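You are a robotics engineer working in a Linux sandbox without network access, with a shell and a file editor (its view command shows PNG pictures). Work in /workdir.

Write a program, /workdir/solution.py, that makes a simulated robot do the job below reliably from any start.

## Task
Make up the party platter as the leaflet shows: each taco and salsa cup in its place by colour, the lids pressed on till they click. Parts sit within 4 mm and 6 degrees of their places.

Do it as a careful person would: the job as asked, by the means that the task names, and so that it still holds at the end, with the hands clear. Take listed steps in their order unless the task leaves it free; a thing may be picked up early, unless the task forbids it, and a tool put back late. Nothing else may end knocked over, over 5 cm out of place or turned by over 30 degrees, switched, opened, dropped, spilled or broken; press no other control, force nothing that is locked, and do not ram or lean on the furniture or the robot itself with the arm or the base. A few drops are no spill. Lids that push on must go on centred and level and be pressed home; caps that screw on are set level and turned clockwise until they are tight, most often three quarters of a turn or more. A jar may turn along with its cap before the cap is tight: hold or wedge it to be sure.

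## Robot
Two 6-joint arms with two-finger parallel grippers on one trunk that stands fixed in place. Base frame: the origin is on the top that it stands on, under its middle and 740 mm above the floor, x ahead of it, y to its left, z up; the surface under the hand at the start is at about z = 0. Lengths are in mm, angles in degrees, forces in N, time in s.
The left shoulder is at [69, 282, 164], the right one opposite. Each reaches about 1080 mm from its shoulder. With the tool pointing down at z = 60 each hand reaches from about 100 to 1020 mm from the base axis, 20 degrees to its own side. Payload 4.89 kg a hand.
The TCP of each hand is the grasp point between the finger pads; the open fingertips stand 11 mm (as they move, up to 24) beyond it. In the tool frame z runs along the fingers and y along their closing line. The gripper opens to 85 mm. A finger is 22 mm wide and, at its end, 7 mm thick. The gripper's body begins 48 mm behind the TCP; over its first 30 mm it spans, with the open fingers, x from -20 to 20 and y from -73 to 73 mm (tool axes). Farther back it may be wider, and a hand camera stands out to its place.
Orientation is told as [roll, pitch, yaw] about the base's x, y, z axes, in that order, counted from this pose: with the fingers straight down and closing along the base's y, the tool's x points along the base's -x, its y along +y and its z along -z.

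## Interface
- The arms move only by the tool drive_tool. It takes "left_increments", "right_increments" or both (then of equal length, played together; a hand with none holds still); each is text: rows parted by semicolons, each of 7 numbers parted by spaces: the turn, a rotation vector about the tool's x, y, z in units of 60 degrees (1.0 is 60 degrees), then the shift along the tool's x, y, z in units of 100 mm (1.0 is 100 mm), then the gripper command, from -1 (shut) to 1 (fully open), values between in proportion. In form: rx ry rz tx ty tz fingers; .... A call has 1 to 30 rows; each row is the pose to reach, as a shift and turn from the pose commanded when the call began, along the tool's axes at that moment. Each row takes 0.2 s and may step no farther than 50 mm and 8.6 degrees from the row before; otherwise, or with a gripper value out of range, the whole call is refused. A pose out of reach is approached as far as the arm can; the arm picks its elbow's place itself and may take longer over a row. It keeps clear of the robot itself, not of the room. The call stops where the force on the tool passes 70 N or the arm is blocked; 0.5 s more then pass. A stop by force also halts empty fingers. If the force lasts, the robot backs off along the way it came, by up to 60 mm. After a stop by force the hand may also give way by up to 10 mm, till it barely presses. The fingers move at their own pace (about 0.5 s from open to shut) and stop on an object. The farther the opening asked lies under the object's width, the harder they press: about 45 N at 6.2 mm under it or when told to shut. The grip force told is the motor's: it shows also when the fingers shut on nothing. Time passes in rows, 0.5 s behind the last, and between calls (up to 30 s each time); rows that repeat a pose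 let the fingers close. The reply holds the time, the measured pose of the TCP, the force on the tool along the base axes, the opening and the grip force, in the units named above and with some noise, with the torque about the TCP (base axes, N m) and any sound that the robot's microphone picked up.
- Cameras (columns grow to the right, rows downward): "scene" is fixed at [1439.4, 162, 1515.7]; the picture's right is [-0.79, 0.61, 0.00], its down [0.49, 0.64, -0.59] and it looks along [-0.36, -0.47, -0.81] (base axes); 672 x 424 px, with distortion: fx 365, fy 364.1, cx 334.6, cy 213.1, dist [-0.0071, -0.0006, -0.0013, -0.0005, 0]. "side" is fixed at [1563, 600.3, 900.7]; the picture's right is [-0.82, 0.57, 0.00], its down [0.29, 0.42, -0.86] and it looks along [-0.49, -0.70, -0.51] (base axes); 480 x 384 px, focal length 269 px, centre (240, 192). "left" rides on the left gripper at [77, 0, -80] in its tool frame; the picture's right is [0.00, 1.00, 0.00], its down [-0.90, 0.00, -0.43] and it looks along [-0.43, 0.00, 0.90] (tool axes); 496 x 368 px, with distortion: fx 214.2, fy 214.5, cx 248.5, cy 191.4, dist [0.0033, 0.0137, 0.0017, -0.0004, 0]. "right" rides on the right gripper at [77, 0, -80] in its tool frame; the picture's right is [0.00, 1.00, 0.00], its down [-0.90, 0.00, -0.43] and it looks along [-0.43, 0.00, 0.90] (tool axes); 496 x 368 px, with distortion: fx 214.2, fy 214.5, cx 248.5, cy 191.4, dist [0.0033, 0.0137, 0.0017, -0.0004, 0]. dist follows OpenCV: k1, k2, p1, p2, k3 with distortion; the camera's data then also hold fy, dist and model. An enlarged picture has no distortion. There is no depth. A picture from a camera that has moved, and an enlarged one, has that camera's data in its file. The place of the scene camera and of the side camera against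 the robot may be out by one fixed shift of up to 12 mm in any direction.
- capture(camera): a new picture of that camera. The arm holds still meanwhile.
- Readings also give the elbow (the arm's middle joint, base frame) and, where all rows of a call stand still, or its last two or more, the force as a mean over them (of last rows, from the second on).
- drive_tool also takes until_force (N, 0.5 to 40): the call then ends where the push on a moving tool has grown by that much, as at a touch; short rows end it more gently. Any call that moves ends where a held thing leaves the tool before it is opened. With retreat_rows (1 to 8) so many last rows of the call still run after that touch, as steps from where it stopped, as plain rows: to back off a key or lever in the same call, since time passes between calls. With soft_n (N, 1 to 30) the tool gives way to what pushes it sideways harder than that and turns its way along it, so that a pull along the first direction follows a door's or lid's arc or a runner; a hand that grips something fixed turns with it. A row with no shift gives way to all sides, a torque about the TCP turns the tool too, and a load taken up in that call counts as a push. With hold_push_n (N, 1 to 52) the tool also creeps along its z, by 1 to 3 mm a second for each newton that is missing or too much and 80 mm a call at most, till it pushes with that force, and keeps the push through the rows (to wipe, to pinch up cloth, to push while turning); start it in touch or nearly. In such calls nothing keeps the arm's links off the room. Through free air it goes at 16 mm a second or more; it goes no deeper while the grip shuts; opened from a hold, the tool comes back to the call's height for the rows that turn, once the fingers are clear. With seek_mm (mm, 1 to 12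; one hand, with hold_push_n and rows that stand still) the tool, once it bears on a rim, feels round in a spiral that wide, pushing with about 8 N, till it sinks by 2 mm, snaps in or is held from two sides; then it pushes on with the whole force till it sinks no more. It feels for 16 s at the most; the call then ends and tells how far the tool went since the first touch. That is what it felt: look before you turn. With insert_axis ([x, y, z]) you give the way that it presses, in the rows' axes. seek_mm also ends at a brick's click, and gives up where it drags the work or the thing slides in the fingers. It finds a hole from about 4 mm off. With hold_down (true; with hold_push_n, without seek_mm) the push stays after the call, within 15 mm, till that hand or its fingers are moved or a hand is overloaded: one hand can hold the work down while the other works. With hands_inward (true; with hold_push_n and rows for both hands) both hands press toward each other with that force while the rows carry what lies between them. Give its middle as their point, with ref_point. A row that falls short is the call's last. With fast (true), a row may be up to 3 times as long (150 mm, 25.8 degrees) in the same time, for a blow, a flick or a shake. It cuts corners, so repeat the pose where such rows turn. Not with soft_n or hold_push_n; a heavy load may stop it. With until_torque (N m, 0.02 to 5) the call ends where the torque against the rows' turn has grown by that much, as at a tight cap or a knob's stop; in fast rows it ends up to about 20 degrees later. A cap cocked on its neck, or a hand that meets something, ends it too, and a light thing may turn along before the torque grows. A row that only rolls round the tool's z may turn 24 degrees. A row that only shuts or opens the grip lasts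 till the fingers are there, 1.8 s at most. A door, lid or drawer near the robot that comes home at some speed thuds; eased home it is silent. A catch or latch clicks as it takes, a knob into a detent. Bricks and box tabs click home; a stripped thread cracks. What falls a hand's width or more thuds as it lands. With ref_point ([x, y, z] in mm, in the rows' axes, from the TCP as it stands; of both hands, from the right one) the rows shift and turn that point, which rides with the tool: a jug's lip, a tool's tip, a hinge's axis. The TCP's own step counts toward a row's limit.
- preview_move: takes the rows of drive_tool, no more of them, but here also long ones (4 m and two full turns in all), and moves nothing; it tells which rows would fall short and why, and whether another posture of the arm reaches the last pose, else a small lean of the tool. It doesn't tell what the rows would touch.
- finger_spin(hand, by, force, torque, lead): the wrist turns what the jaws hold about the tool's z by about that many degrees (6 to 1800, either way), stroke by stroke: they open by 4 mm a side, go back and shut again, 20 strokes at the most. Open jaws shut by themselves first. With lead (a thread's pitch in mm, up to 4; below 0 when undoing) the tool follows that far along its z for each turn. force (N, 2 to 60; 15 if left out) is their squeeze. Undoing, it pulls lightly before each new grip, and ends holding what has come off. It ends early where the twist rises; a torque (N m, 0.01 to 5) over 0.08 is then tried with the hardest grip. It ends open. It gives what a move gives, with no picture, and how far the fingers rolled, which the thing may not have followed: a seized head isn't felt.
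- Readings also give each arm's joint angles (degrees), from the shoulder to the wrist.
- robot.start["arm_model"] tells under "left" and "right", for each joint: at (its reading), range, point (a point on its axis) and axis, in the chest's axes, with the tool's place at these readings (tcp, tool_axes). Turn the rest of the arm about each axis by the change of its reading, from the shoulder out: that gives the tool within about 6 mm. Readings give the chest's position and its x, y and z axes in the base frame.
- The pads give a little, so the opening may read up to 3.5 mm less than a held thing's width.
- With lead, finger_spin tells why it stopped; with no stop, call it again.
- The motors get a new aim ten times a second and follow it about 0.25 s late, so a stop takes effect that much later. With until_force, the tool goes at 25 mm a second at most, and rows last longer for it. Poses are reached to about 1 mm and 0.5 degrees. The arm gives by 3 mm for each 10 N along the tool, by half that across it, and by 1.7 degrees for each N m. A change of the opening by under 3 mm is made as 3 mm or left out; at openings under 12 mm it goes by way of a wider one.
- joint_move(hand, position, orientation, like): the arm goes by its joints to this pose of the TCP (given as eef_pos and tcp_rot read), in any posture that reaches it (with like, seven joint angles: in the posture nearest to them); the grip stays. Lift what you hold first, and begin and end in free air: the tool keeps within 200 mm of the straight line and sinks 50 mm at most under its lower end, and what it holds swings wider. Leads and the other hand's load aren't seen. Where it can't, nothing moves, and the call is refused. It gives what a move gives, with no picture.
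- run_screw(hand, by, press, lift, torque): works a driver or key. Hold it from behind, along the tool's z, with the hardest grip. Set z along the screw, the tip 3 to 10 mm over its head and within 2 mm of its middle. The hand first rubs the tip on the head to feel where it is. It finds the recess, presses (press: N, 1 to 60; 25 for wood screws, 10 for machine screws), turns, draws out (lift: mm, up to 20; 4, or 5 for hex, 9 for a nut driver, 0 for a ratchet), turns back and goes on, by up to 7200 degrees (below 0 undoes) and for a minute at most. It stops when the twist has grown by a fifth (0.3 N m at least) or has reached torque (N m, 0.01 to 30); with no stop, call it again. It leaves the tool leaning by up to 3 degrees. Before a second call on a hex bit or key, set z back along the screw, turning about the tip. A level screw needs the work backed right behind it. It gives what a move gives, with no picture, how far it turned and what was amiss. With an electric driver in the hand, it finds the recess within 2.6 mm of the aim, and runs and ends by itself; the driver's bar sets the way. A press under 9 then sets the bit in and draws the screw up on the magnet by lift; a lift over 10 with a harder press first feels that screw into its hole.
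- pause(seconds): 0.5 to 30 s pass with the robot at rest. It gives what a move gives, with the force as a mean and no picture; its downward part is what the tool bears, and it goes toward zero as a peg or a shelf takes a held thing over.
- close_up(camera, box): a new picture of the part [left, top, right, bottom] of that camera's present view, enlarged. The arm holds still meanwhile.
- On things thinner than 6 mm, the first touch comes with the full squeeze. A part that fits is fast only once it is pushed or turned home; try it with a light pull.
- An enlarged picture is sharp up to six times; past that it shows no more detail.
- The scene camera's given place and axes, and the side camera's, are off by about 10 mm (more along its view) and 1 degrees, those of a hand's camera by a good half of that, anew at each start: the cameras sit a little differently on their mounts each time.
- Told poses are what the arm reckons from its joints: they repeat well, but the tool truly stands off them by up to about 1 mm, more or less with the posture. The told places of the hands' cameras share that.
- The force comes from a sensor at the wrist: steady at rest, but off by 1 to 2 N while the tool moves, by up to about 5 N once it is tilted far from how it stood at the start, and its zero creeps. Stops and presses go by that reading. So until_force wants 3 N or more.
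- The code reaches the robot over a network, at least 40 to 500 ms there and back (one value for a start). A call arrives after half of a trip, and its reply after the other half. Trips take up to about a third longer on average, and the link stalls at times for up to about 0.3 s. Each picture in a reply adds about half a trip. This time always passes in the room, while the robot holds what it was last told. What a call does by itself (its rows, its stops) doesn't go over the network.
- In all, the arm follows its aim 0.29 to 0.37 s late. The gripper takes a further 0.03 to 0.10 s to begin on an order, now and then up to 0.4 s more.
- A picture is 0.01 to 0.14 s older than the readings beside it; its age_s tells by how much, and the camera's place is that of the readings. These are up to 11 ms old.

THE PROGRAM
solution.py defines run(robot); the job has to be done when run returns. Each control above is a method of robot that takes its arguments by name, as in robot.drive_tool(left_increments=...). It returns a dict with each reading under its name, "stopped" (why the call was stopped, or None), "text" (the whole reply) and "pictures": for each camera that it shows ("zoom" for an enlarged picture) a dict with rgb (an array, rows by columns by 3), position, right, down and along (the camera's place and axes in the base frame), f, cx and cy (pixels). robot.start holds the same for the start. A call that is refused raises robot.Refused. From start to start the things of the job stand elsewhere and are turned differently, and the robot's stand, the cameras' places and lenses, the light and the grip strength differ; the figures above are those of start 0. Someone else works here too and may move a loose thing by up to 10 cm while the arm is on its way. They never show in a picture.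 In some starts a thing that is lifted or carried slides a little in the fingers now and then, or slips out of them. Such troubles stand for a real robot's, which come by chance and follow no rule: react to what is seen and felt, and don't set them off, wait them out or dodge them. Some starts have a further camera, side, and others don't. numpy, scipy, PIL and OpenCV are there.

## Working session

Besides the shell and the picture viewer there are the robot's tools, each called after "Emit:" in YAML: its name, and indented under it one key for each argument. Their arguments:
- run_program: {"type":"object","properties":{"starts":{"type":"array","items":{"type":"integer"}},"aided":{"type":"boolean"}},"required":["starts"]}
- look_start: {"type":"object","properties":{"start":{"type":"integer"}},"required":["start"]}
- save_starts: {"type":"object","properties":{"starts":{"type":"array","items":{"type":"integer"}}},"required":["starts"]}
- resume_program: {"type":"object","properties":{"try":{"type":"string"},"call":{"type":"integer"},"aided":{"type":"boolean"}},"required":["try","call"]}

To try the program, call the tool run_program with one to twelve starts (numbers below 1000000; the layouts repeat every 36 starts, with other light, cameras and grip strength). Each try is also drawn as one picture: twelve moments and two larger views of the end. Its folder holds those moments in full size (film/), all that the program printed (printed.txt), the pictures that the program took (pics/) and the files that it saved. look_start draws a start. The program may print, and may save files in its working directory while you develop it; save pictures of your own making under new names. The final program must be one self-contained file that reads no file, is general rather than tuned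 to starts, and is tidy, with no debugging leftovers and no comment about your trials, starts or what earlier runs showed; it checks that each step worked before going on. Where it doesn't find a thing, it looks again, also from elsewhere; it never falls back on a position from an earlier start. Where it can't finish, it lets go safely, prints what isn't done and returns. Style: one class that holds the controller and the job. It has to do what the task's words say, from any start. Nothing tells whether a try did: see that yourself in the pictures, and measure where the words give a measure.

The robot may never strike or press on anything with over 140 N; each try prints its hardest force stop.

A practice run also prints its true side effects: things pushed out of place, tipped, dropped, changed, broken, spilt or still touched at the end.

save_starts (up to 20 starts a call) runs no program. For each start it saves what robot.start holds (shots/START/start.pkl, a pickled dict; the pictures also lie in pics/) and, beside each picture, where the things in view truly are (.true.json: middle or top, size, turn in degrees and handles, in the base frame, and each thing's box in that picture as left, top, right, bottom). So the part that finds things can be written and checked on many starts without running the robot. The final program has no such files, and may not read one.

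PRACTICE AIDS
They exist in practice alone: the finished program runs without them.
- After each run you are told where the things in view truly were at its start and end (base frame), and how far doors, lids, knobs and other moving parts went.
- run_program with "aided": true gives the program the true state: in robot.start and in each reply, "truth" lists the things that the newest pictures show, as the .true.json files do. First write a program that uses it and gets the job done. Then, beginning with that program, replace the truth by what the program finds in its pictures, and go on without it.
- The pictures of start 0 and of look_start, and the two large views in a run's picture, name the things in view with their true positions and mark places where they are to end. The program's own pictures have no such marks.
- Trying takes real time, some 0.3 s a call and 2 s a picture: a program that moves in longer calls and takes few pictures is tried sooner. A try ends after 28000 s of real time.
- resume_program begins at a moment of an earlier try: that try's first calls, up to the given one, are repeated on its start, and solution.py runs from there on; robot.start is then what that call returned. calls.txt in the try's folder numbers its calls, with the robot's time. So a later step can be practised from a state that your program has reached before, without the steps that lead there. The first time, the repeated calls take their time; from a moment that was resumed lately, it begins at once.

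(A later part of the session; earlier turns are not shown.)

```bash
cd /workdir && wc -l dev/job.py && sed -n 1,380p dev/job.py
```

```text
1099 dev/job.py
"""Makes up the party platter: six tacos, three salsa cups and their lids.

Both hand cameras are calibrated on the platter, whose labels tell the colour of each place. Parts are
found by fitting their outlines to the pictures. The right hand places everything; a part that it can't
take from straight above is first set down where it can.

Lengths are in mm and angles in degrees. A part's pose is that of the middle of its foot.
"""
from types import SimpleNamespace

import cv2
import numpy as np
from scipy.optimize import linear_sum_assignment
from scipy.spatial.transform import Rotation

UP = np.array([0.0, 0.0, 1.0])
DOWN = np.diag([-1.0, 1.0, -1.0])


def turn(yaw=0.0, pitch=0.0, roll=0.0):
    return Rotation.from_euler("xyz", [roll, pitch, yaw], degrees=True).as_matrix()


def spin(vector):
    return cv2.Rodrigues(np.radians(np.asarray(vector, float)))[0]


def heading(rot):
    return np.degrees(np.arctan2(rot[1, 0], rot[0, 0]))


def tilt(rot):
    return np.degrees(np.arccos(np.clip(rot[2, 2], -1, 1)))


def wrap(angle):
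    return (angle + 180) % 360 - 180


def unit(vectors):
    return vectors / (np.linalg.norm(vectors, axis=-1, keepdims=True) + 1e-9)


def apart(one, other):
    return np.linalg.norm((one - other)[..., :2], axis=-1)


def circle(radius, z, count=48):
    angle = np.linspace(0, 2 * np.pi, count, endpoint=False)
    return np.c_[radius * np.cos(angle), radius * np.sin(angle), np.full(count, z)]


def thing(kind, colour, pos, rot=np.eye(3)):
    return SimpleNamespace(kind=kind, colour=colour, pos=pos, rot=rot, support=0.0, views=[], place=None, closed=False)


def moved(part, **changes):
    return SimpleNamespace(**{**vars(part), **changes})


def fallen(part):
    return part.kind == "cup" and tilt(part.rot) > 50


def spot(frame, points):
    """Points given in the frame of a thing, in the base frame."""
    return frame.pos + np.asarray(points, float) @ frame.rot.T


def block(x, y, half_x, half_y, top, floor=-np.inf, radius=0):
    """An obstacle with rounded corners; floor is the height at which a part rests on or in it."""
    return SimpleNamespace(middle=(x, y), half=(half_x, half_y), top=top, floor=floor, radius=radius)


def attitude(rot):
    """The tool's roll about its own axis, followed by its leans about the base's x and y."""
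    return Rotation.from_matrix(rot @ DOWN).as_euler("zxy", degrees=True)


def way(start, end, count):
    """Tool poses in even steps, such that the wrist moves straight and never rolls through 180 degrees."""
    first, last = attitude(start[1]), attitude(end[1])
    count = max(count, 1, int(np.ceil(np.abs(last - first).sum() / 7.5)))
    shares = np.arange(1, count + 1)[:, None] / count
    rots = Rotation.from_euler("zxy", first + shares * (last - first), degrees=True).as_matrix() @ DOWN
    return list(zip(start[0] + shares * (end[0] - start[0]), rots))


def fingertip(opening):
    """How far the fingertips stand beyond the TCP."""
    return np.sqrt(57.15 ** 2 - (opening / 2 - 5) ** 2) - 32.6


def hand_points(opening, tip):
    """Points on the outside of the fingers, the gripper and the camera, in the tool frame."""
    gap = opening / 2
    profile = ((11, gap, tip), (11, gap + 7, tip), (12, gap + 12, tip - 20), (20, gap + 30, tip - 45),
               (20, 73, -48), (38, 38, -78), (45, 45, -150))
    body = [(share * x, side * y, z) for x, y, z in profile for share in (-1, -0.5, 0, 0.5, 1) for side in (-1, 1)]
    return np.array(body + [(x, y, z) for x, z in ((60, -62), (97, -72)) for y in (-22, 0, 22)])


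def platter_edges():
    """Points on the edges of the platter's labels, rings and rim, and their normals towards the darker side."""
    points, normals = [], []

    def rectangle(x, y, z, half_x, half_y, along, across, sign):
        for side in (-1, 1):
            points.extend([x + side * half_x, y + share * half_y, z] for share in along)
            points.extend([x + share * half_x, y + side * half_y, z] for share in across)
            normals.extend([[side * sign, 0, 0]] * len(along) + [[0, side * sign, 0]] * len(across))

    for y in SLOT_YS:
        rectangle(21, y, TRAY_Z, 9, 26, np.linspace(-0.8, 0.8, 7), (-0.5, 0, 0.5), 1)
    for y in RING_YS:
        rectangle(102, y, TRAY_Z, 6.5, 25, np.linspace(-0.8, 0.8, 7), (-0.5, 0, 0.5), 1)
        for radius, sign in ((27.7, 1), (23.7, -1)):
            points.extend(circle(radius, 32, 24) + [RING_X, y, 0])
            normals.extend(sign * circle(1, 0, 24))
    rectangle(0, 0, RIM_Z, 115, 190, np.linspace(-0.95, 0.95, 28), np.linspace(-0.95, 0.95, 20), -1)
    return np.array(points), np.array(normals, float)


def taco_rim():
    """The rim of a shell, which is a disc folded along x."""
    angle = np.radians(np.linspace(0, 180, 49))
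    arc = 65.3 * np.sin(angle)
    bend = np.minimum(arc / 9.5, 1.35)
    half_width = 9.7 * np.sin(bend) + (arc - 9.5 * bend) * 0.218
    z = 9.7 * (1 - np.cos(bend)) + (arc - 9.5 * bend) * 0.95
    return np.concatenate([np.c_[65.8 * np.cos(angle), side * half_width, z] for side in (-1, 1)])


# The platter and the station round it, from the platter's middle; heights are from the table.
BOARD_Z, TRAY_Z, RIM_Z = 12.0, 18.4, 23.7
SLOT_X, SLOT_YS, SLOT_Z = -43.0, (-150, -90, -30, 30, 90, 150), 21.0
RING_X, RING_YS, RING_Z = 64.0, (-100, 0, 100), 19.0
LID_Z = 48.0
SLOT_LABELS = [[(x, y + step, TRAY_Z) for x in (27, 28) for step in range(-20, 21, 4)] for y in SLOT_YS]
RING_LABELS = [[(x, y + end, TRAY_Z) for x in range(98, 107) for end in (-22, 22)] for y in RING_YS]
PLATTER_POINTS, PLATTER_NORMALS = platter_edges()
PLATTER_BLOCKS = ([block(0, 0, 115, 190, TRAY_Z, TRAY_Z), block(SLOT_X, 0, 50, 182, 61.5, SLOT_Z)]
                  + [block(side * 113, 0, 2, 190, RIM_Z) for side in (-1, 1)]
                  + [block(0, side * 188, 115, 2, RIM_Z) for side in (-1, 1)]
                  + [block(RING_X, y, 0, 0, 32, RING_Z, 28) for y in RING_YS])
STATION_BLOCKS = ([block(-60, 0, 270, 390, BOARD_Z, BOARD_Z)]
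                  + [block(-25, side * 305, 92, 50, 55.5, 14) for side in (-1, 1)]
                  + [block(-138 - 15.3 * step, 0, 8, 210, 38.5 + 26.5 * step) for step in range(10)])
LEAFLET_TOP = [(-283.5, y, 277) for y in range(-210, 211, 10)]
RAIL_SLOTS = [(x, side * 305, 14) for x in (-85, -25, 35) for side in (-1, 1)]
BOARD_SPOTS = [(x, y, BOARD_Z) for x in (155, 172) for y in range(-300, 301, 20)]

# Tool poses over the station as x, y, z, yaw and pitch.
CALIBRATION_POSES = [(0, 0, 210, 0, 0), (60, -60, 150, -90, 0), (60, 0, 170, 0, 25), (60, 40, 150, 90, 0),
                     (40, 0, 170, 160, 0)]
SURVEY_POSES = {"left": [(130, 330, 240, 0, 0), (30, 490, 240, 0, 0)],
                "right": [(-25, 280, 220, 90, 0), (100, 130, 240, 0, 0), (100, -60, 240, 155, 0),
                          (-50, -290, 220, 90, 0), (-60, -320, 240, 0, 0), (100, -250, 240, 0, -8)]}
# The same over a part.
SECOND_LOOKS = [(0, 0, 170, 60, 0), (0, 0, 170, -60, 0), (-30, 0, 200, 0, 0)]
# The same in the base frame.
PLATTER_LOOKOUTS = [(540, -100, 300, 0, 0), (540, -300, 300, 0, 0), (540, 60, 300, 0, 0), (480, -100, 260, 45, 0)]
LEFT_CALIBRATION_POSES = [(600, 130, 170, -90, 0), (560, 120, 190, -90, -15), (600, 110, 200, 0, 10),
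                          (620, 130, 170, -150, 0)]
PARKING_POSES = {"left": (560, 480, 260, 0, 0), "right": (540, -280, 240, 0, 0)}

# For each kind of part: its contours with the tone that is bright inside and their number of samples, the points
# of its body, its opening of the fingers before, in and for the grip, and where along its height the pads bear.
DICE = np.r_[circle(3.25, 0, 12), circle(2.4, 2.2, 8), circle(2.4, -2.2, 8)]
TOMATOES = [(-30, -0.1, 49.8), (-10, -2.5, 52.4), (10, 5.8, 53.6), (30.4, -3.4, 48)]
KINDS = {
    "taco": SimpleNamespace(
        colours=("yellow", "purple", "red"), least_points=130,
        contours=[(taco_rim(), None, 120)] + [(DICE + middle, "tomato", 12) for middle in TOMATOES],
        body=np.array([(x, y, 0) for x in range(-66, 67, 12) for y in (-14, 14)]),
        block=block(0, 0, 50, 4, 62, radius=17),
        opening=52, width=40, squeeze=35, bearing=52, bite=8, leans=(0,), level=5),
    "cup": SimpleNamespace(
        colours=("red", "green", "white"), least_points=100,
        contours=[(circle(23.3, 27.3), None, 64), (circle(26.4, 32.5), "rim", 64)],
        body=np.r_[circle(19, 0, 12), circle(26.4, 33, 12)], block=block(0, 0, 0, 0, 33, LID_Z - RING_Z, 26.5),
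        opening=66, width=52, squeeze=47, bearing=31, bite=9, leans=range(-90, 91, 15), level=10),
    "lid": SimpleNamespace(
        colours=(None,), least_points=78,
        contours=[(circle(28.6, 4.6), "clear", 48), (circle(28.8, 10.5), "clear", 48)],
        body=circle(29, 0, 12), block=block(0, 0, 0, 0, 12, radius=29),
        opening=70, width=58, squeeze=54, bearing=6, bite=4.5, leans=(-15, 0, 15), level=10),
}

# A cup that has fallen over: its tilt, the height of the middle of its foot, and its outline.
FALLEN_TILT, FALLEN_Z = 77, 18.5
FALLEN_CONTOURS = [(np.r_[circle(19, 0), circle(25.4, 32.5)], "clear", 120)]

# Tones: the weights of red, green and blue, whether they apply to logarithms, and the contrast of a fair edge.
TONES = {"light": (None, False, 0.1), "clear": ((0.5, 0, 0.5), False, 0.015), "rim": ((0.3, 0, 0.7), False, 0.04),
         "yellow": ((0.5, 0, -0.5), False, 0.04), "purple": ((0.5, -1, 0.5), True, 0.025),
         "red": ((1, -1, 0), False, 0.06), "green": ((0, 1, -1), True, 0.06),
         "white": ((0.4, 0.2, 0.4), False, 0.04), "tomato": ((1, -1.3, 0.3), False, 0.06)}
HUES = {"red": -12, "yellow": -76, "green": -108, "purple": 57}

CELL = 1.5  # grid of a picture that is laid flat to look for parts
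CREDIBLE, CERTAIN = 0.4, 0.55  # shares of an outline that pictures bear out
HOVER, LOW = 85, 28  # heights over a grip at which the hand stops to look
ATTEMPTS = 10  # moves for one place


class Setback(Exception):
    """A step that didn't work."""


class PlatterJob:
    def __init__(self, robot):
        self.robot = robot
        self.poses, self.widths, self.openings, self.lenses = {}, {}, {}, {}
        self.clicked = False
        self.note(robot.start)
        for hand in ("left", "right"):
            picture, (pos, rot) = robot.start["pictures"][hand], self.poses[hand]
            self.lenses[hand] = (picture["position"] - pos) @ rot
            self.openings[hand] = 85
        self.mounts = {hand: np.zeros(6) for hand in self.poses}
        self.casts = {hand: np.zeros(3, np.float32) for hand in self.poses}
        self.platter = self.station = self.working = self.load = None
        self.parts, self.places = [], []
        self.surveys = 0

    # Moving

    def note(self, reading):
        self.reading = reading
        self.clicked |= "snap" in str(reading.get("heard"))
        for hand in ("left", "right"):
            roll, pitch, yaw = reading[hand + "_tcp_rot"]
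            self.poses[hand] = np.array(reading[hand + "_eef_pos"], float), turn(yaw, pitch, roll) @ DOWN
            self.widths[hand] = reading[hand + "_grip_width"]

    def drive(self, hand, stops, step=20.0, **options):
        """Moves a hand through some poses, sideways at twice the step; tells whether it stopped at a touch."""
        rows = [self.poses[hand]]
        for stop in stops:
            rows += way(rows[-1], stop, int(np.ceil(np.linalg.norm((stop[0] - rows[-1][0]) * [0.5, 0.5, 1]) / step)))
        for first in range(1, len(rows), 30):
            base, axes = self.poses[hand]
            text = ";".join(" ".join(f"{value:.5f}" for value in (
                *Rotation.from_matrix(axes.T @ rot).as_rotvec(degrees=True) / 60, *(pos - base) @ axes / 100,
                self.openings[hand] / 42.5 - 1)) for pos, rot in rows[first:first + 30])
            try:
                self.note(self.robot.drive_tool(**{hand + "_increments": text}, **options))
            except self.robot.Refused as refusal:
                raise Setback(refusal) from refusal
            stopped = self.reading["stopped"]
            if self.load and ("left the tool" in str(stopped) or not self.gripping(hand)):
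                raise Setback("it slipped out of the fingers")
            if stopped and "until_force" not in options:
                raise Setback(stopped)
            if stopped:
                return True
        return False

    def lift(self, hand, by, step=20.0, **options):
        pos, rot = self.poses[hand]
        return self.drive(hand, [(pos + by * UP, rot)], step, **options)

    def line_up(self, hand, pos, rot, step=20.0):
        """Moves sideways till it is over a pose, then straight down to it."""
        self.drive(hand, [(np.r_[pos[:2], self.poses[hand][0][2]], rot), (pos, rot)], step)

    def gripping(self, hand):
        return self.reading[hand + "_gripper_force"] > 1.5 and self.widths[hand] > self.openings[hand] + 0.5

    def set_fingers(self, hand, opening):
        """Opens or shuts the fingers and waits till they are there or bear on something."""
        self.openings[hand] = opening
        for _ in range(3):
            self.drive(hand, [self.poses[hand]] * 3)
            if abs(self.widths[hand] - opening) < 1.5 or self.gripping(hand):
                return

    def travel(self, hand, pose):
        """Takes a hand and its load to a pose by way of a height that clears what lies between."""
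        if self.working not in (None, hand):
            self.park(self.working)
        self.working = hand
        start, points, height = self.poses[hand], hand_points(self.widths[hand], fingertip(self.widths[hand])), 140
        if self.load:
            body = spot(self.load.grip, KINDS[self.load.kind].body)
            points, height = np.r_[points, body], 56 + body[:, 2].max()
        if self.platter:
            swept = np.concatenate([pos * [1, 1, 0] + points @ rot.T for pos, rot in [start] + way(start, pose, 40)])
            height = max(height, self.overlap(swept, 10, self.load) + 9)
        routes = [[(np.r_[pos[:2], max(pos[2], height + extra)], rot) for pos, rot in (start, pose)]
                  for extra in (0, 40, 80, 120)]
        route = min(routes, key=lambda ends: max(self.strain(hand, *step) for step in way(*ends, 10)))
        self.drive(hand, route + [pose])
        if np.linalg.norm(self.poses[hand][0] - pose[0]) > 2:
            self.drive(hand, [pose])
        if np.linalg.norm(self.poses[hand][0] - pose[0]) > 6:
            raise Setback("the arm fell short")

    def park(self, hand):
        self.working = None
        self.travel(hand, self.tool_pose(None, *PARKING_POSES[hand]))
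        self.working = None

    @staticmethod
    def tool_pose(frame, x, y, z, yaw, pitch):
        pos, rot = np.array([x, y, z], float), turn(yaw, pitch) @ DOWN
        return (spot(frame, pos), frame.rot @ rot) if frame else (pos, rot)

    # Room to move

    def others(self, part):
        return [other for other in self.parts if other is not part]

    def skyline(self, points, margin, parts, level="top"):
        """The height of the tallest thing within margin of each point, of the fixtures and some parts."""
        height = np.zeros(points.shape[:-1])
        blocks = [(self.station, item) for item in STATION_BLOCKS] + [(self.platter, item) for item in PLATTER_BLOCKS]
        for frame, item in blocks + [(part, KINDS[part.kind].block) for part in parts]:
            local = ((points - frame.pos) @ turn(heading(frame.rot)))[..., :2]
            gap = np.linalg.norm(np.maximum(np.abs(local - item.middle) - item.half, 0), axis=-1)
            height = np.maximum(height, np.where(gap <= item.radius + margin, frame.pos[2] + getattr(item, level), 0))
        return height

    def overlap(self, points, margin, skip):
        """How far a set of points must rise to be above everything within margin of them."""
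        return (self.skyline(points, margin, self.others(skip)) - points[..., 2]).max(-1)

    def rest_height(self, part):
        """The height of what a part would rest on where it is."""
        return self.skyline(part.pos, 0, self.parts if part.kind == "lid" else [], "floor")

    def strain(self, hand, pos, rot):
        """A cost for holding the tool in a pose: infinite out of range, high where the upper arm nears the leaflet."""
        side = 1 if hand == "left" else -1
        base = np.array([60, 420 * side, 164])
        wrist = pos - 242 * rot[:, 2] - base
        swing = np.arctan2(wrist[1], wrist[0]) + side * np.arcsin(133.7 / max(np.hypot(*wrist[:2]), 134))
        ahead, across = turn(np.degrees(swing)).T[:2]
        link = unit(np.cross(rot[:, 2], across))
        out, up = (wrist - 100 * link) @ ahead, (wrist - 100 * link)[2]
        span = np.hypot(out, up)
        if not 135 < span < 800 or up < 0 or side * np.degrees(swing) < (-22 if hand == "left" else -60):
            return np.inf
        roll = attitude(rot)[0]
        if link @ -rot[:, 0] < np.cos(np.radians(173)) or max(abs(roll), abs(roll - np.degrees(swing))) > 177:
            return np.inf
        if not self.station:
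            return 0
        slope = np.arctan2(up, out) + np.arccos((425 ** 2 + span ** 2 - 392 ** 2) / (2 * 425 * span))
        edge = spot(self.station, LEAFLET_TOP) - (base - side * 138 * across)
        room = np.linalg.norm(np.cross(edge, np.cos(slope) * ahead + np.sin(slope) * UP), axis=1).min()
        return np.interp(room, (49, 54, 62), (200, 32, 0), left=np.inf)

    def crowding(self, poses, part):
        """For tool poses at a part: how far each must rise to clear what is there, and a cost for being near it."""
        kind = KINDS[part.kind]
        points = hand_points(kind.opening, fingertip(kind.width))
        points = np.stack([pos + points @ rot.T for pos, rot in poses])
        rise, near = (np.maximum(self.overlap(points, margin, part) + 1.4, 0) for margin in (2.5, 8))
        return rise, 6 * rise + 40 * np.maximum(rise - 4, 0) + np.minimum(near, 12)

    def plan_grip(self, part, steady=None):
        """The best hand, tool pose and lean against the part; steady is a plan to keep to if it still serves."""
        kind = KINDS[part.kind]
        plans = []
        for yaw in (0, 180) if part.kind == "taco" else range(0, 360, 15):
            for lean in kind.leans:
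                rot = part.rot @ turn(yaw, lean) @ DOWN
                slant = tilt(rot @ DOWN)
                if slant > 46 or abs(rot[2, 1]) > 0.55:
                    continue
                pos = spot(part, kind.bearing * UP) + (kind.bite - fingertip(kind.width)) * rot[:, 2]
                direct = slant < 4 and lean == 0 and (part.kind != "taco" or yaw == 0)
                cost = 0.4 * abs(lean) + 2 * max(-25 - lean, 0) + 0.2 * slant + 40 * abs(rot[2, 1])
                cost += 25 * (not direct) + 0.04 * abs(heading(rot @ DOWN))
                plans.append(SimpleNamespace(pos=pos, rot=rot, lean=lean, direct=direct, cost=cost))
        if not plans:
            raise Setback("it lies so that it can't be gripped")
        choices = []
```

```bash
cd /workdir && sed -n 380,760p dev/job.py
```

```text
        choices = []
        for plan, rise, cost in zip(plans, *self.crowding([(plan.pos, plan.rot) for plan in plans], part)):
            for hand in ("right", "left"):
                strain = max(self.strain(hand, plan.pos + lift * UP, plan.rot) for lift in (0, HOVER))
                kept = steady and steady.hand == hand and np.trace(steady.rot.T @ plan.rot) > 2.985
                choices.append(moved(plan, hand=hand, pos=plan.pos + rise * UP,
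                                     cost=plan.cost + cost + strain + 45 * (hand == "left") - 12 * bool(kept)))
        best = min(choices, key=lambda plan: plan.cost)
        if best.cost > 400:
            raise Setback("neither hand can get at it")
        return best

    def plan_rest(self, part, goal, tried):
        """A spot near a goal, away from those tried, where the right hand can take a part; the tool's turn there."""
        kind, plan, choices = KINDS[part.kind], part.plan, []
        for pos in spot(self.station, RAIL_SLOTS if part.kind == "taco" else BOARD_SPOTS):
            nearest = min([apart(pos, other.pos) for other in self.others(part)] + [110])
            blocked = nearest < 45 if part.kind == "taco" else self.overlap(pos + kind.body, 10, part) > 1
            blocked = blocked or any(apart(pos, other) < 1.4 * kind.width for other in tried)
            cost = 0.05 * apart(pos, goal) + 0.4 * (110 - nearest) + 400 * blocked
            cost += 3 * self.strain("right", pos + (kind.bearing + 15) * UP, DOWN)
            yaws = (-90, 90) if part.kind == "taco" else (-135, -90, -45, 45, 90, 135)
            rots = [self.station.rot @ turn(yaw, np.clip(plan.lean, -25, 58)) @ DOWN for yaw in yaws]
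            poses = [(self.pose_for(part, pos, rot), rot) for rot in rots]
            for (at, rot), crowding in zip(poses, self.crowding(poses, part)[1]):
                strain = max(self.strain(plan.hand, at + lift * UP, rot) for lift in (0, HOVER))
                twist = abs(attitude(rot)[0] - attitude(plan.rot)[0])
                choices.append((cost + crowding + strain + 0.02 * twist, pos, rot))
        return min(choices, key=lambda choice: choice[0])[1:]

    @staticmethod
    def pose_for(part, pos, rot):
        """Where the TCP is when a held part stands at pos with the tool turned by rot."""
        body = spot(part.grip, KINDS[part.kind].body) @ rot.T
        foot = rot @ part.grip.pos
        return pos - np.r_[foot[:2], foot[2] if tilt(rot @ part.grip.rot) < 10 else body[:, 2].min()]

    # Pictures

    def look(self, hand):
        reply = self.robot.capture(camera=hand)
        self.clicked |= "snap" in str(reply.get("heard"))
        return self.make_view(hand, reply["pictures"][hand])

    def looks(self, hand, frame, poses):
        """Views from those of some poses that the hand can take."""
        views = []
        for pose in (self.tool_pose(frame, *pose) for pose in poses):
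            if self.strain(hand, *pose) < 25:
                self.travel(hand, pose)
                views.append(self.look(hand))
        return views

    def make_view(self, hand, picture):
        """A picture with its camera's data and a mask of what the fingers leave clear."""
        rgb, rot = picture["rgb"].astype(np.float32), self.poses[hand][1]
        axes = np.stack([picture["right"], picture["down"], picture["along"]], 1)
        view = SimpleNamespace(
            hand=hand, rgb=rgb, log=np.log(rgb + 10) - self.casts[hand], tones={},
            position=np.array(picture["position"], float), axes=Rotation.from_matrix(axes).as_matrix(),
            focal=np.array([picture["f"], picture.get("fy", picture["f"])]),
            centre=np.array([picture["cx"], picture["cy"]]), dist=np.array(picture.get("dist", np.zeros(5)), float),
            clear=np.zeros(rgb.shape[:2], np.uint8))
        self.poses[hand] = view.position - rot @ self.lenses[hand], rot
        view.clear[3:-3, 3:-3] = 1
        gap, tip = self.widths[hand] / 2, fingertip(self.widths[hand])
        profile = ((12, gap - 1.5, tip + 1.5), (12, gap + 9, tip + 1.5), (12, gap - 1.5, tip - 40),
                   (20, gap + 34, tip - 45), (20, 75, -50), (20, gap - 1.5, -50))
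        for side in (-1, 1):
            corners = np.array([(end * x, side * y, z) for end in (-1, 1) for x, y, z in profile])
            pixels = self.project(view, self.poses[hand][0] + corners @ rot.T)
            cv2.fillConvexPoly(view.clear, cv2.convexHull(np.int32(pixels)), 0)
        return view

    def camera(self, view, nudge=0):
        """The camera's place and axes, corrected for how it sits on its mount."""
        mount = self.mounts[view.hand] + nudge
        return view.position + view.axes @ mount[:3], view.axes @ spin(mount[3:])

    def project(self, view, points, nudge=0):
        position, axes = self.camera(view, nudge)
        seen = (points - position) @ axes
        flat = seen[..., :2] / np.maximum(seen[..., 2:], 1)
        x, y = flat[..., 0], flat[..., 1]
        k1, k2, p1, p2, k3 = view.dist
        r2 = np.minimum(x * x + y * y, 3)
        scale = 1 + r2 * (k1 + r2 * (k2 + r2 * k3))
        cross = np.clip(2 * x * y, -3, 3)
        bent = np.stack([x * scale + p1 * cross + p2 * (r2 + 2 * np.minimum(x * x, 3)),
                         y * scale + p2 * cross + p1 * (r2 + 2 * np.minimum(y * y, 3))], -1)
        return np.clip(view.centre + view.focal * bent, -5000, 5000)

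    @staticmethod
    def scale(view, part):
        """Pixels to the millimetre where a part is."""
        return view.focal[0] / max((part.pos + 20 * UP - view.position) @ view.axes[:, 2], 60)

    @staticmethod
    def sample(image, pixels, how=cv2.INTER_LINEAR):
        grid = np.atleast_2d(pixels[..., 0]).astype(np.float32), np.atleast_2d(pixels[..., 1]).astype(np.float32)
        return cv2.remap(image, *grid, how).reshape(pixels.shape[:-1] + image.shape[2:])

    def in_clear(self, view, pixels):
        return self.sample(view.clear, pixels, cv2.INTER_NEAREST) > 0

    def flatten(self, view, image, z, cell, half=330):
        """An image laid on the level plane at height z, what is clear of it, and the plane's points."""
        position, axes = self.camera(view)
        middle = position + axes[:, 2] * min((z - position[2]) / min(axes[2, 2], -0.3), 400)
        half = np.clip(1.5 * (position[2] - z), 80, half)
        steps = np.arange(-half, half, cell)
        grid = np.stack(np.meshgrid(middle[0] + steps, middle[1] + steps, [z], indexing="ij"), -1)[:, :, 0]
        pixels = self.project(view, grid)
        return self.sample(image, pixels), cv2.erode(np.uint8(self.in_clear(view, pixels)), np.ones((5, 5))), grid

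    def tone(self, view, name):
        """A grey image in which the named kind of surface is bright."""
        if name not in view.tones:
            weights, logarithmic, _ = TONES[name]
            colours = view.log if logarithmic else view.rgb * np.exp(-self.casts[view.hand]) / 150
            image = colours @ np.float32(weights) if weights else view.rgb.max(2) / 150
            view.tones[name] = cv2.GaussianBlur(image, (0, 0), 0.7)
        return view.tones[name]

    def tint(self, view, pixels):
        """The middle tint (red and blue against green) at some pixels; None if they are hidden."""
        values = self.sample(view.log, pixels)[self.in_clear(view, pixels)]
        return np.median(values[:, ::2] - values[:, 1:2], 0) if len(values) >= min(len(pixels) / 2, 40) else None

    # Fitting outlines to pictures

    def outlines(self, view, part):
        """For each contour of a part: its points, their pixels, their normals there and its tone."""
        if part.kind == "platter":
            points, normals = spot(part, PLATTER_POINTS), PLATTER_NORMALS @ part.rot.T
            keep = (((self.camera(view)[0] - points) * normals).sum(1) > 0) | (PLATTER_POINTS[:, 2] != RIM_Z)
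            pixels = self.project(view, points)
            across = unit((self.project(view, points + np.cross(UP, normals)) - pixels)[:, ::-1] * [1, -1])
            across *= np.sign(((self.project(view, points + normals) - pixels) * across).sum(1))[:, None]
            yield PLATTER_POINTS[keep], pixels[keep], across[keep], "light"
            return
        for shape, tone, count in FALLEN_CONTOURS if fallen(part) else KINDS[part.kind].contours:
            pixels = self.project(view, spot(part, shape))
            hull = cv2.convexHull(np.float32(pixels), returnPoints=False)[:, 0]
            hull = np.r_[hull, hull[0]]
            length = np.r_[0, np.cumsum(np.linalg.norm(np.diff(pixels[hull], axis=0), axis=1))]
            marks = np.linspace(0, length[-1], count, endpoint=False)
            points = np.stack([np.interp(marks, length, shape[hull, axis]) for axis in range(3)], 1)
            pixels = self.project(view, spot(part, points))
            along = np.roll(pixels, -1, 0) - np.roll(pixels, 1, 0)
            yield points, pixels, unit(along[:, ::-1] * [1, -1]), tone or part.colour

    def edges(self, view, part, reach):
        """A part's points in view, the edge found beside each one, its normal, its strength and its distance."""
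        found = []
        reach = max(1.5, reach * self.scale(view, part))
        for points, pixels, normals, tone in self.outlines(view, part):
            steps = np.arange(-reach - 0.75, reach + 0.76, 0.25)
            line, along = pixels[:, None] + steps[:, None] * normals[:, None], normals[:, None, ::-1] * [1, -1]
            left, centre, right = self.sample(self.tone(view, tone), np.concatenate([line - along, line, line + along]),
                                              cv2.INTER_CUBIC).reshape(3, *line.shape[:2])
            values = (left + centre + right) / 3
            drop, steps = values[:, :-4] - values[:, 4:], steps[3:-3]
            straight = np.exp(-((left - right)[:, 3:-3] / (0.9 * np.abs(drop[:, 1:-1]) + 1e-6)) ** 2)
            if tone == "clear":
                drop = np.maximum(drop, -0.5 * drop)
            before, middle, after = drop[:, :-2], drop[:, 1:-1], drop[:, 2:]
            peak = (middle > before) & (middle >= after) & (middle > 0)
            strength = peak * straight * np.abs(middle) / (np.abs(middle) + TONES[tone][2])
            best = (strength * np.exp(-0.5 * (steps / reach) ** 2)).argmax(1)
            pick = np.arange(len(best)), best
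            bend = np.minimum(before[pick] + after[pick] - 2 * middle[pick], -1e-6)
            offset = steps[best] + np.clip((before[pick] - after[pick]) / bend, -1, 1) / 8
            keep, edge = self.in_clear(view, pixels), pixels + offset[:, None] * normals
            found.append([item[keep] for item in (points, edge, normals, strength[pick], offset)])
        return [np.concatenate(items) for items in zip(*found)]

    def support(self, view, part):
        """The share of a part's outline that a view bears out, marked down for outlines that chance edges fit well."""
        *_, strength, offset = self.edges(view, part, 2)
        borne = np.minimum(1.8 * strength, 1) * np.exp(-(offset / max(1, 0.7 * self.scale(view, part))) ** 2)
        share = borne.sum() / max(len(offset), 150 if part.kind == "platter" else KINDS[part.kind].least_points)
        return share - 0.07 * (part.colour == "white") - 0.1 * fallen(part)

    def fit(self, views, part, give, reaches=(4, 3, 2, 1.5, 1), mount_give=(0,) * 6, seen=None):
        """A copy of a part, moved until its outline lies on the edges in the views.

        give is how far it may be expected to shift along and turn about its own axes; with mount_give the
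        camera's mount is corrected too. seen holds edges to begin with, if they have been found already.
        """
        start, give = part, np.r_[give, mount_give].astype(float)
        free, change, applied = np.flatnonzero(give), np.zeros(12), np.zeros(6)

        def changed(change):
            return moved(start, pos=spot(start, change[:3]), rot=start.rot @ spin(change[3:6]))

        def misses(change):
            trial, nudge = changed(change), change[6:] - applied
            return np.concatenate([((self.project(view, spot(trial, points), nudge) - found) * normals).sum(1)
                                   for view, (points, found, normals, _, _) in zip(views, edges)])

        for reach in reaches:
            edges, seen = seen or [self.edges(view, part, reach) for view in views], None
            strength = np.concatenate([edge[3] for edge in edges])
            miss, prior = misses(change), give[free] ** -2
            slope = np.stack([misses(change + 0.05 * np.eye(12)[index]) - miss for index in free], 1) / 0.05
            for _ in range(4):
                weight = strength ** 2 / (1 + (miss / (0.15 + 0.25 * reach * max(1, self.scale(views[-1], part)))) ** 2)
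                step = np.linalg.solve(slope.T @ (weight[:, None] * slope) + np.diag(prior),
                                       slope.T @ (weight * miss) + prior * change[free])
                change[free] -= step
                miss = miss - slope @ step
            part = changed(change)
            self.mounts[views[0].hand] += change[6:] - applied
            applied = change[6:].copy()
        return moved(part, support=np.mean(sorted(self.support(view, part) for view in views)[-2:]))

    def slide(self, view, part, radius):
        """A copy of a part, shifted sideways to where its outline meets the most edges."""
        steps = np.linspace(-radius, radius, 17)
        shifts = np.array([(x, y, 0) for x in steps for y in steps])
        score = -0.1 * np.linalg.norm(shifts, axis=1) / radius
        moves = self.project(view, part.pos + shifts) - self.project(view, part.pos)
        width = max(1.0, 0.7 * np.linalg.norm(moves[1] - moves[0]))
        for _, pixels, normals, tone in self.outlines(view, part):
            at, image = pixels + moves[:, None], self.tone(view, tone)
            drop = self.sample(image, at - width * normals) - self.sample(image, at + width * normals)
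            drop = np.maximum(drop, -0.5 * drop if tone == "clear" else 0)
            score += (drop / (drop + 3 * TONES[tone][2]) * self.in_clear(view, at)).mean(1)
        return moved(part, pos=part.pos + shifts[score.argmax()])

    # Finding the platter

    def spot_platter(self, view, near=None):
        """The platter's pose as one view shows it: anywhere, or close to a pose known already."""
        cell, sights = 2.5, []
        for lift in (-12, 0, 12):
            light, clear, grid = self.flatten(view, self.tone(view, "light"), RIM_Z + lift, cell, 420)
            slope = np.stack(np.gradient(cv2.GaussianBlur(light, (0, 0), 1.0)), -1) * clear[..., None]
            slope /= np.linalg.norm(slope, axis=-1, keepdims=True) + 0.06
            slope = cv2.copyMakeBorder(slope, 100, 100, 100, 100, cv2.BORDER_CONSTANT)
            matches = []
            for yaw in [heading(near.rot)] if near else range(-39, 40, 3):
                stencil = np.zeros((201, 201, 2), np.float32)
                cells = np.int32(np.round(PLATTER_POINTS @ turn(yaw).T / cell)) + 100
                np.add.at(stencil, (cells[:, 0], cells[:, 1]), -(PLATTER_NORMALS @ turn(yaw).T)[:, :2])
                match = cv2.matchTemplate(slope, stencil, cv2.TM_CCORR) * (apart(grid, near.pos) < 28 if near else 1)
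                matches.append((match.max(), yaw, np.unravel_index(match.argmax(), match.shape)))
            _, yaw, index = max(matches)
            guess = thing("platter", None, grid[index] - RIM_Z * UP, turn(yaw))
            sights.append(self.fit([view], guess, [20, 20, 10, 1, 1, 5], (5, 4, 3, 2, 1.5)))
        return max(sights, key=lambda sight: sight.support)

    def find_platter(self):
        """The platter's rough pose, from the first lookout that shows it."""
        for lookout in PLATTER_LOOKOUTS:
            self.travel("right", self.tool_pose(None, *lookout))
            sight = self.spot_platter(self.look("right"))
            if sight.support > 0.45:
                return thing("platter", None, sight.pos * [1, 1, 0], turn(heading(sight.rot)))
        raise Setback("the platter wasn't found")

    def calibrate(self, views, give):
        """Corrects a camera's mount and white balance from its views of the platter; returns the platter's pose."""
        sights = [self.spot_platter(view, self.platter) for view in views]
        least = 0.8 * max([sight.support for sight in sights] + [0.55])
        good = [(view, self.edges(view, sight, 1.5)) for view, sight in zip(views, sights) if sight.support >= least]
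        if len(good) < 2:
            raise Setback("the platter didn't show well enough to calibrate a camera")
        shown, seen = zip(*good)
        platter = self.fit(shown, self.platter, give, (40, 3, 2, 1.5, 1.5), [8, 8, 12, 1, 1, 1], seen)
        steel = spot(platter, [(x, y, 45) for x in range(-80, 0, 10) for y in range(-160, 161, 7)])
        tints = [self.tint(view, self.project(view, steel)) for view in shown]
        cast = np.insert(np.median([tint for tint in tints if tint is not None], 0), 1, 0).astype(np.float32)
        self.casts[views[0].hand] += cast
        for view in views:
            view.log -= cast
        return platter

    def read_labels(self, views, labels, colours):
        """Shares out the colours among the labels, each given as points on it."""
        likeness = np.zeros((len(labels), len(colours)))
        for row, points in enumerate(labels):
            tints = [self.tint(view, self.project(view, spot(self.platter, points))) for view in views]
            tint = max((tint for tint in tints if tint is not None), key=np.linalg.norm, default=np.zeros(2))
            likeness[row] = [tint @ turn(HUES[name])[:2, 0] if name in HUES else 0 for name in colours]
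        return [colours[column] for column in linear_sum_assignment(likeness, maximize=True)[1]]

    def set_up(self):
        """Finds the platter, calibrates both cameras on it and lists its places in the leaflet's order."""
        self.park("left")
        self.platter = self.station = self.find_platter()
        views = self.looks("right", self.platter, CALIBRATION_POSES)
        self.platter = self.station = self.calibrate(views, [20, 20, 0, 0, 0, 5])
        self.calibrate(self.looks("left", None, LEFT_CALIBRATION_POSES), [0.5, 0.5, 0, 0, 0, 0.1])
        tacos = self.read_labels(views, SLOT_LABELS, KINDS["taco"].colours * 2)
        cups = self.read_labels(views, RING_LABELS, KINDS["cup"].colours)
        listed = ([("taco", colour, (SLOT_X, y, SLOT_Z)) for colour, y in zip(tacos, SLOT_YS)]
                  + [("cup", colour, (RING_X, y, RING_Z)) for colour, y in zip(cups, RING_YS)]
                  + [("lid", None, (RING_X, y, LID_Z)) for y in RING_YS])
        self.places = [SimpleNamespace(kind=kind, colour=colour, offset=offset, pos=spot(self.platter, offset))
                       for kind, colour, offset in listed]

    def platter_stays(self, view):
        """Whether a view shows the platter where it was."""
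        sight = self.fit([view], self.platter, [5, 5, 0, 0, 0, 1])
        return sight.support > 0.14 and apart(sight.pos, self.platter.pos) < 3

    def follow_platter(self):
        """Measures the platter afresh; its places and what is in them go with it."""
        rough = self.find_platter()
        platter = self.fit(self.looks("right", rough, CALIBRATION_POSES[:3]), rough, [10, 10, 0, 0, 0, 3])
        for item in self.places + [part for part in self.parts if part.place]:
            item.pos = spot(platter, (item.pos - self.platter.pos) @ self.platter.rot)
        for part in (part for part in self.parts if part.place):
            part.rot = platter.rot @ self.platter.rot.T @ part.rot
        self.platter = platter

    # Finding parts

    def lettuce_strips(self, view, z):
        """The middle and the heading, either way round, of each strip of lettuce that a view shows near height z."""
        log, clear, grid = self.flatten(view, view.log, z, CELL)
        red, blue = log[..., 0] - log[..., 1], log[..., 2] - log[..., 1]
        lettuce = np.uint8((red < -0.08) & (blue < -0.42) & (blue < 1.6 * red)) * clear
        lettuce = cv2.morphologyEx(lettuce, cv2.MORPH_OPEN, np.ones((2, 2)))
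        joined = cv2.dilate(lettuce, cv2.getStructuringElement(cv2.MORPH_ELLIPSE, (15, 15)))
        count, labels = cv2.connectedComponents(joined)
        for blob in (grid[labels * lettuce == label] for label in range(1, count)):
            if len(blob) * CELL ** 2 > 200:
                axis = np.r_[np.linalg.eigh(np.cov(blob[:, :2].T))[1][:, 1], 0]
                along = (blob - blob.mean(0)) @ axis
                for flip in (0, 180) if 55 < np.ptp(along) < 150 else ():
                    yield (blob.mean(0) + axis * (along.min() + along.max()) / 2,
                           np.degrees(np.arctan2(axis[1], axis[0])) + flip)

    def discs(self, view, tone, radius, z):
        """The middles of the likeliest discs of a tone and radius that a view shows near height z."""
        image, clear, grid = self.flatten(view, self.tone(view, tone), z, CELL)
        slope = np.stack(np.gradient(cv2.GaussianBlur(image, (0, 0), 0.7)), -1)
        size = np.linalg.norm(slope, axis=-1, keepdims=True)
        offsets = np.stack(np.mgrid[-24:25, -24:25], -1) * CELL
        band = np.exp(-0.5 * ((np.linalg.norm(offsets, axis=-1, keepdims=True) - radius) / 2) ** 2)
        field, stencil = unit(slope), -unit(offsets)
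        if tone == "clear":
            # Doubling the angles makes an edge count whichever side is the brighter.
            field, stencil = (np.stack([v[..., 0] ** 2 - v[..., 1] ** 2, 2 * v[..., 0] * v[..., 1]], -1)
                              for v in (field, stencil))
        field *= size / (size + TONES[tone][2]) * clear[..., None]
        match = cv2.matchTemplate(np.float32(field), np.float32(stencil * band / band.sum()), cv2.TM_CCORR)
        for _ in range(8):
            row, column = np.unravel_index(match.argmax(), match.shape)
            if match[row, column] < 0.22:
                return
            yield grid[row + 24, column + 24]
            cv2.circle(match, (int(column), int(row)), 20, 0, -1)

    def guesses(self, view, kind, colour, foot):
        """Rough poses of what may be such parts in a view, standing at about the height foot."""
        if kind == "taco":
            return [thing(kind, colour, pos - 47 * UP, turn(yaw)) for pos, yaw in self.lettuce_strips(view, foot + 47)]
        tone, radius, height = (colour, 24, 28) if kind == "cup" else ("clear", 29, 6)
        return [thing(kind, colour, pos - height * UP) for pos in self.discs(view, tone, radius, foot + height)]

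    def colour_fits(self, view, part):
        """Whether a view shows a part's own colour just inside its outline."""
        _, pixels, normals, _ = next(self.outlines(view, part))
        tint = self.tint(view, pixels - (2.5 if part.kind == "taco" else 7) * self.scale(view, part) * normals)
        if tint is None:
            return False
        if part.colour not in HUES:
            return np.linalg.norm(tint) < 0.3
        hue, least = np.degrees(np.arctan2(tint[1], tint[0])), 0.1 if part.colour == "purple" else 0.25
        return abs(wrap(hue - HUES[part.colour])) < 32 and np.linalg.norm(tint) > least

    def match(self, view, guess, radius):
        """The part that a view shows within radius of a guess, or None."""
        give = [10, 10, 3, 1, 1, 10] if guess.kind == "taco" else [10, 10, 4, 4, 4, 0]
        part = self.fit([view], self.slide(view, guess, radius), give)
        return part if part.support > 0.3 and self.colour_fits(view, part) else None
```

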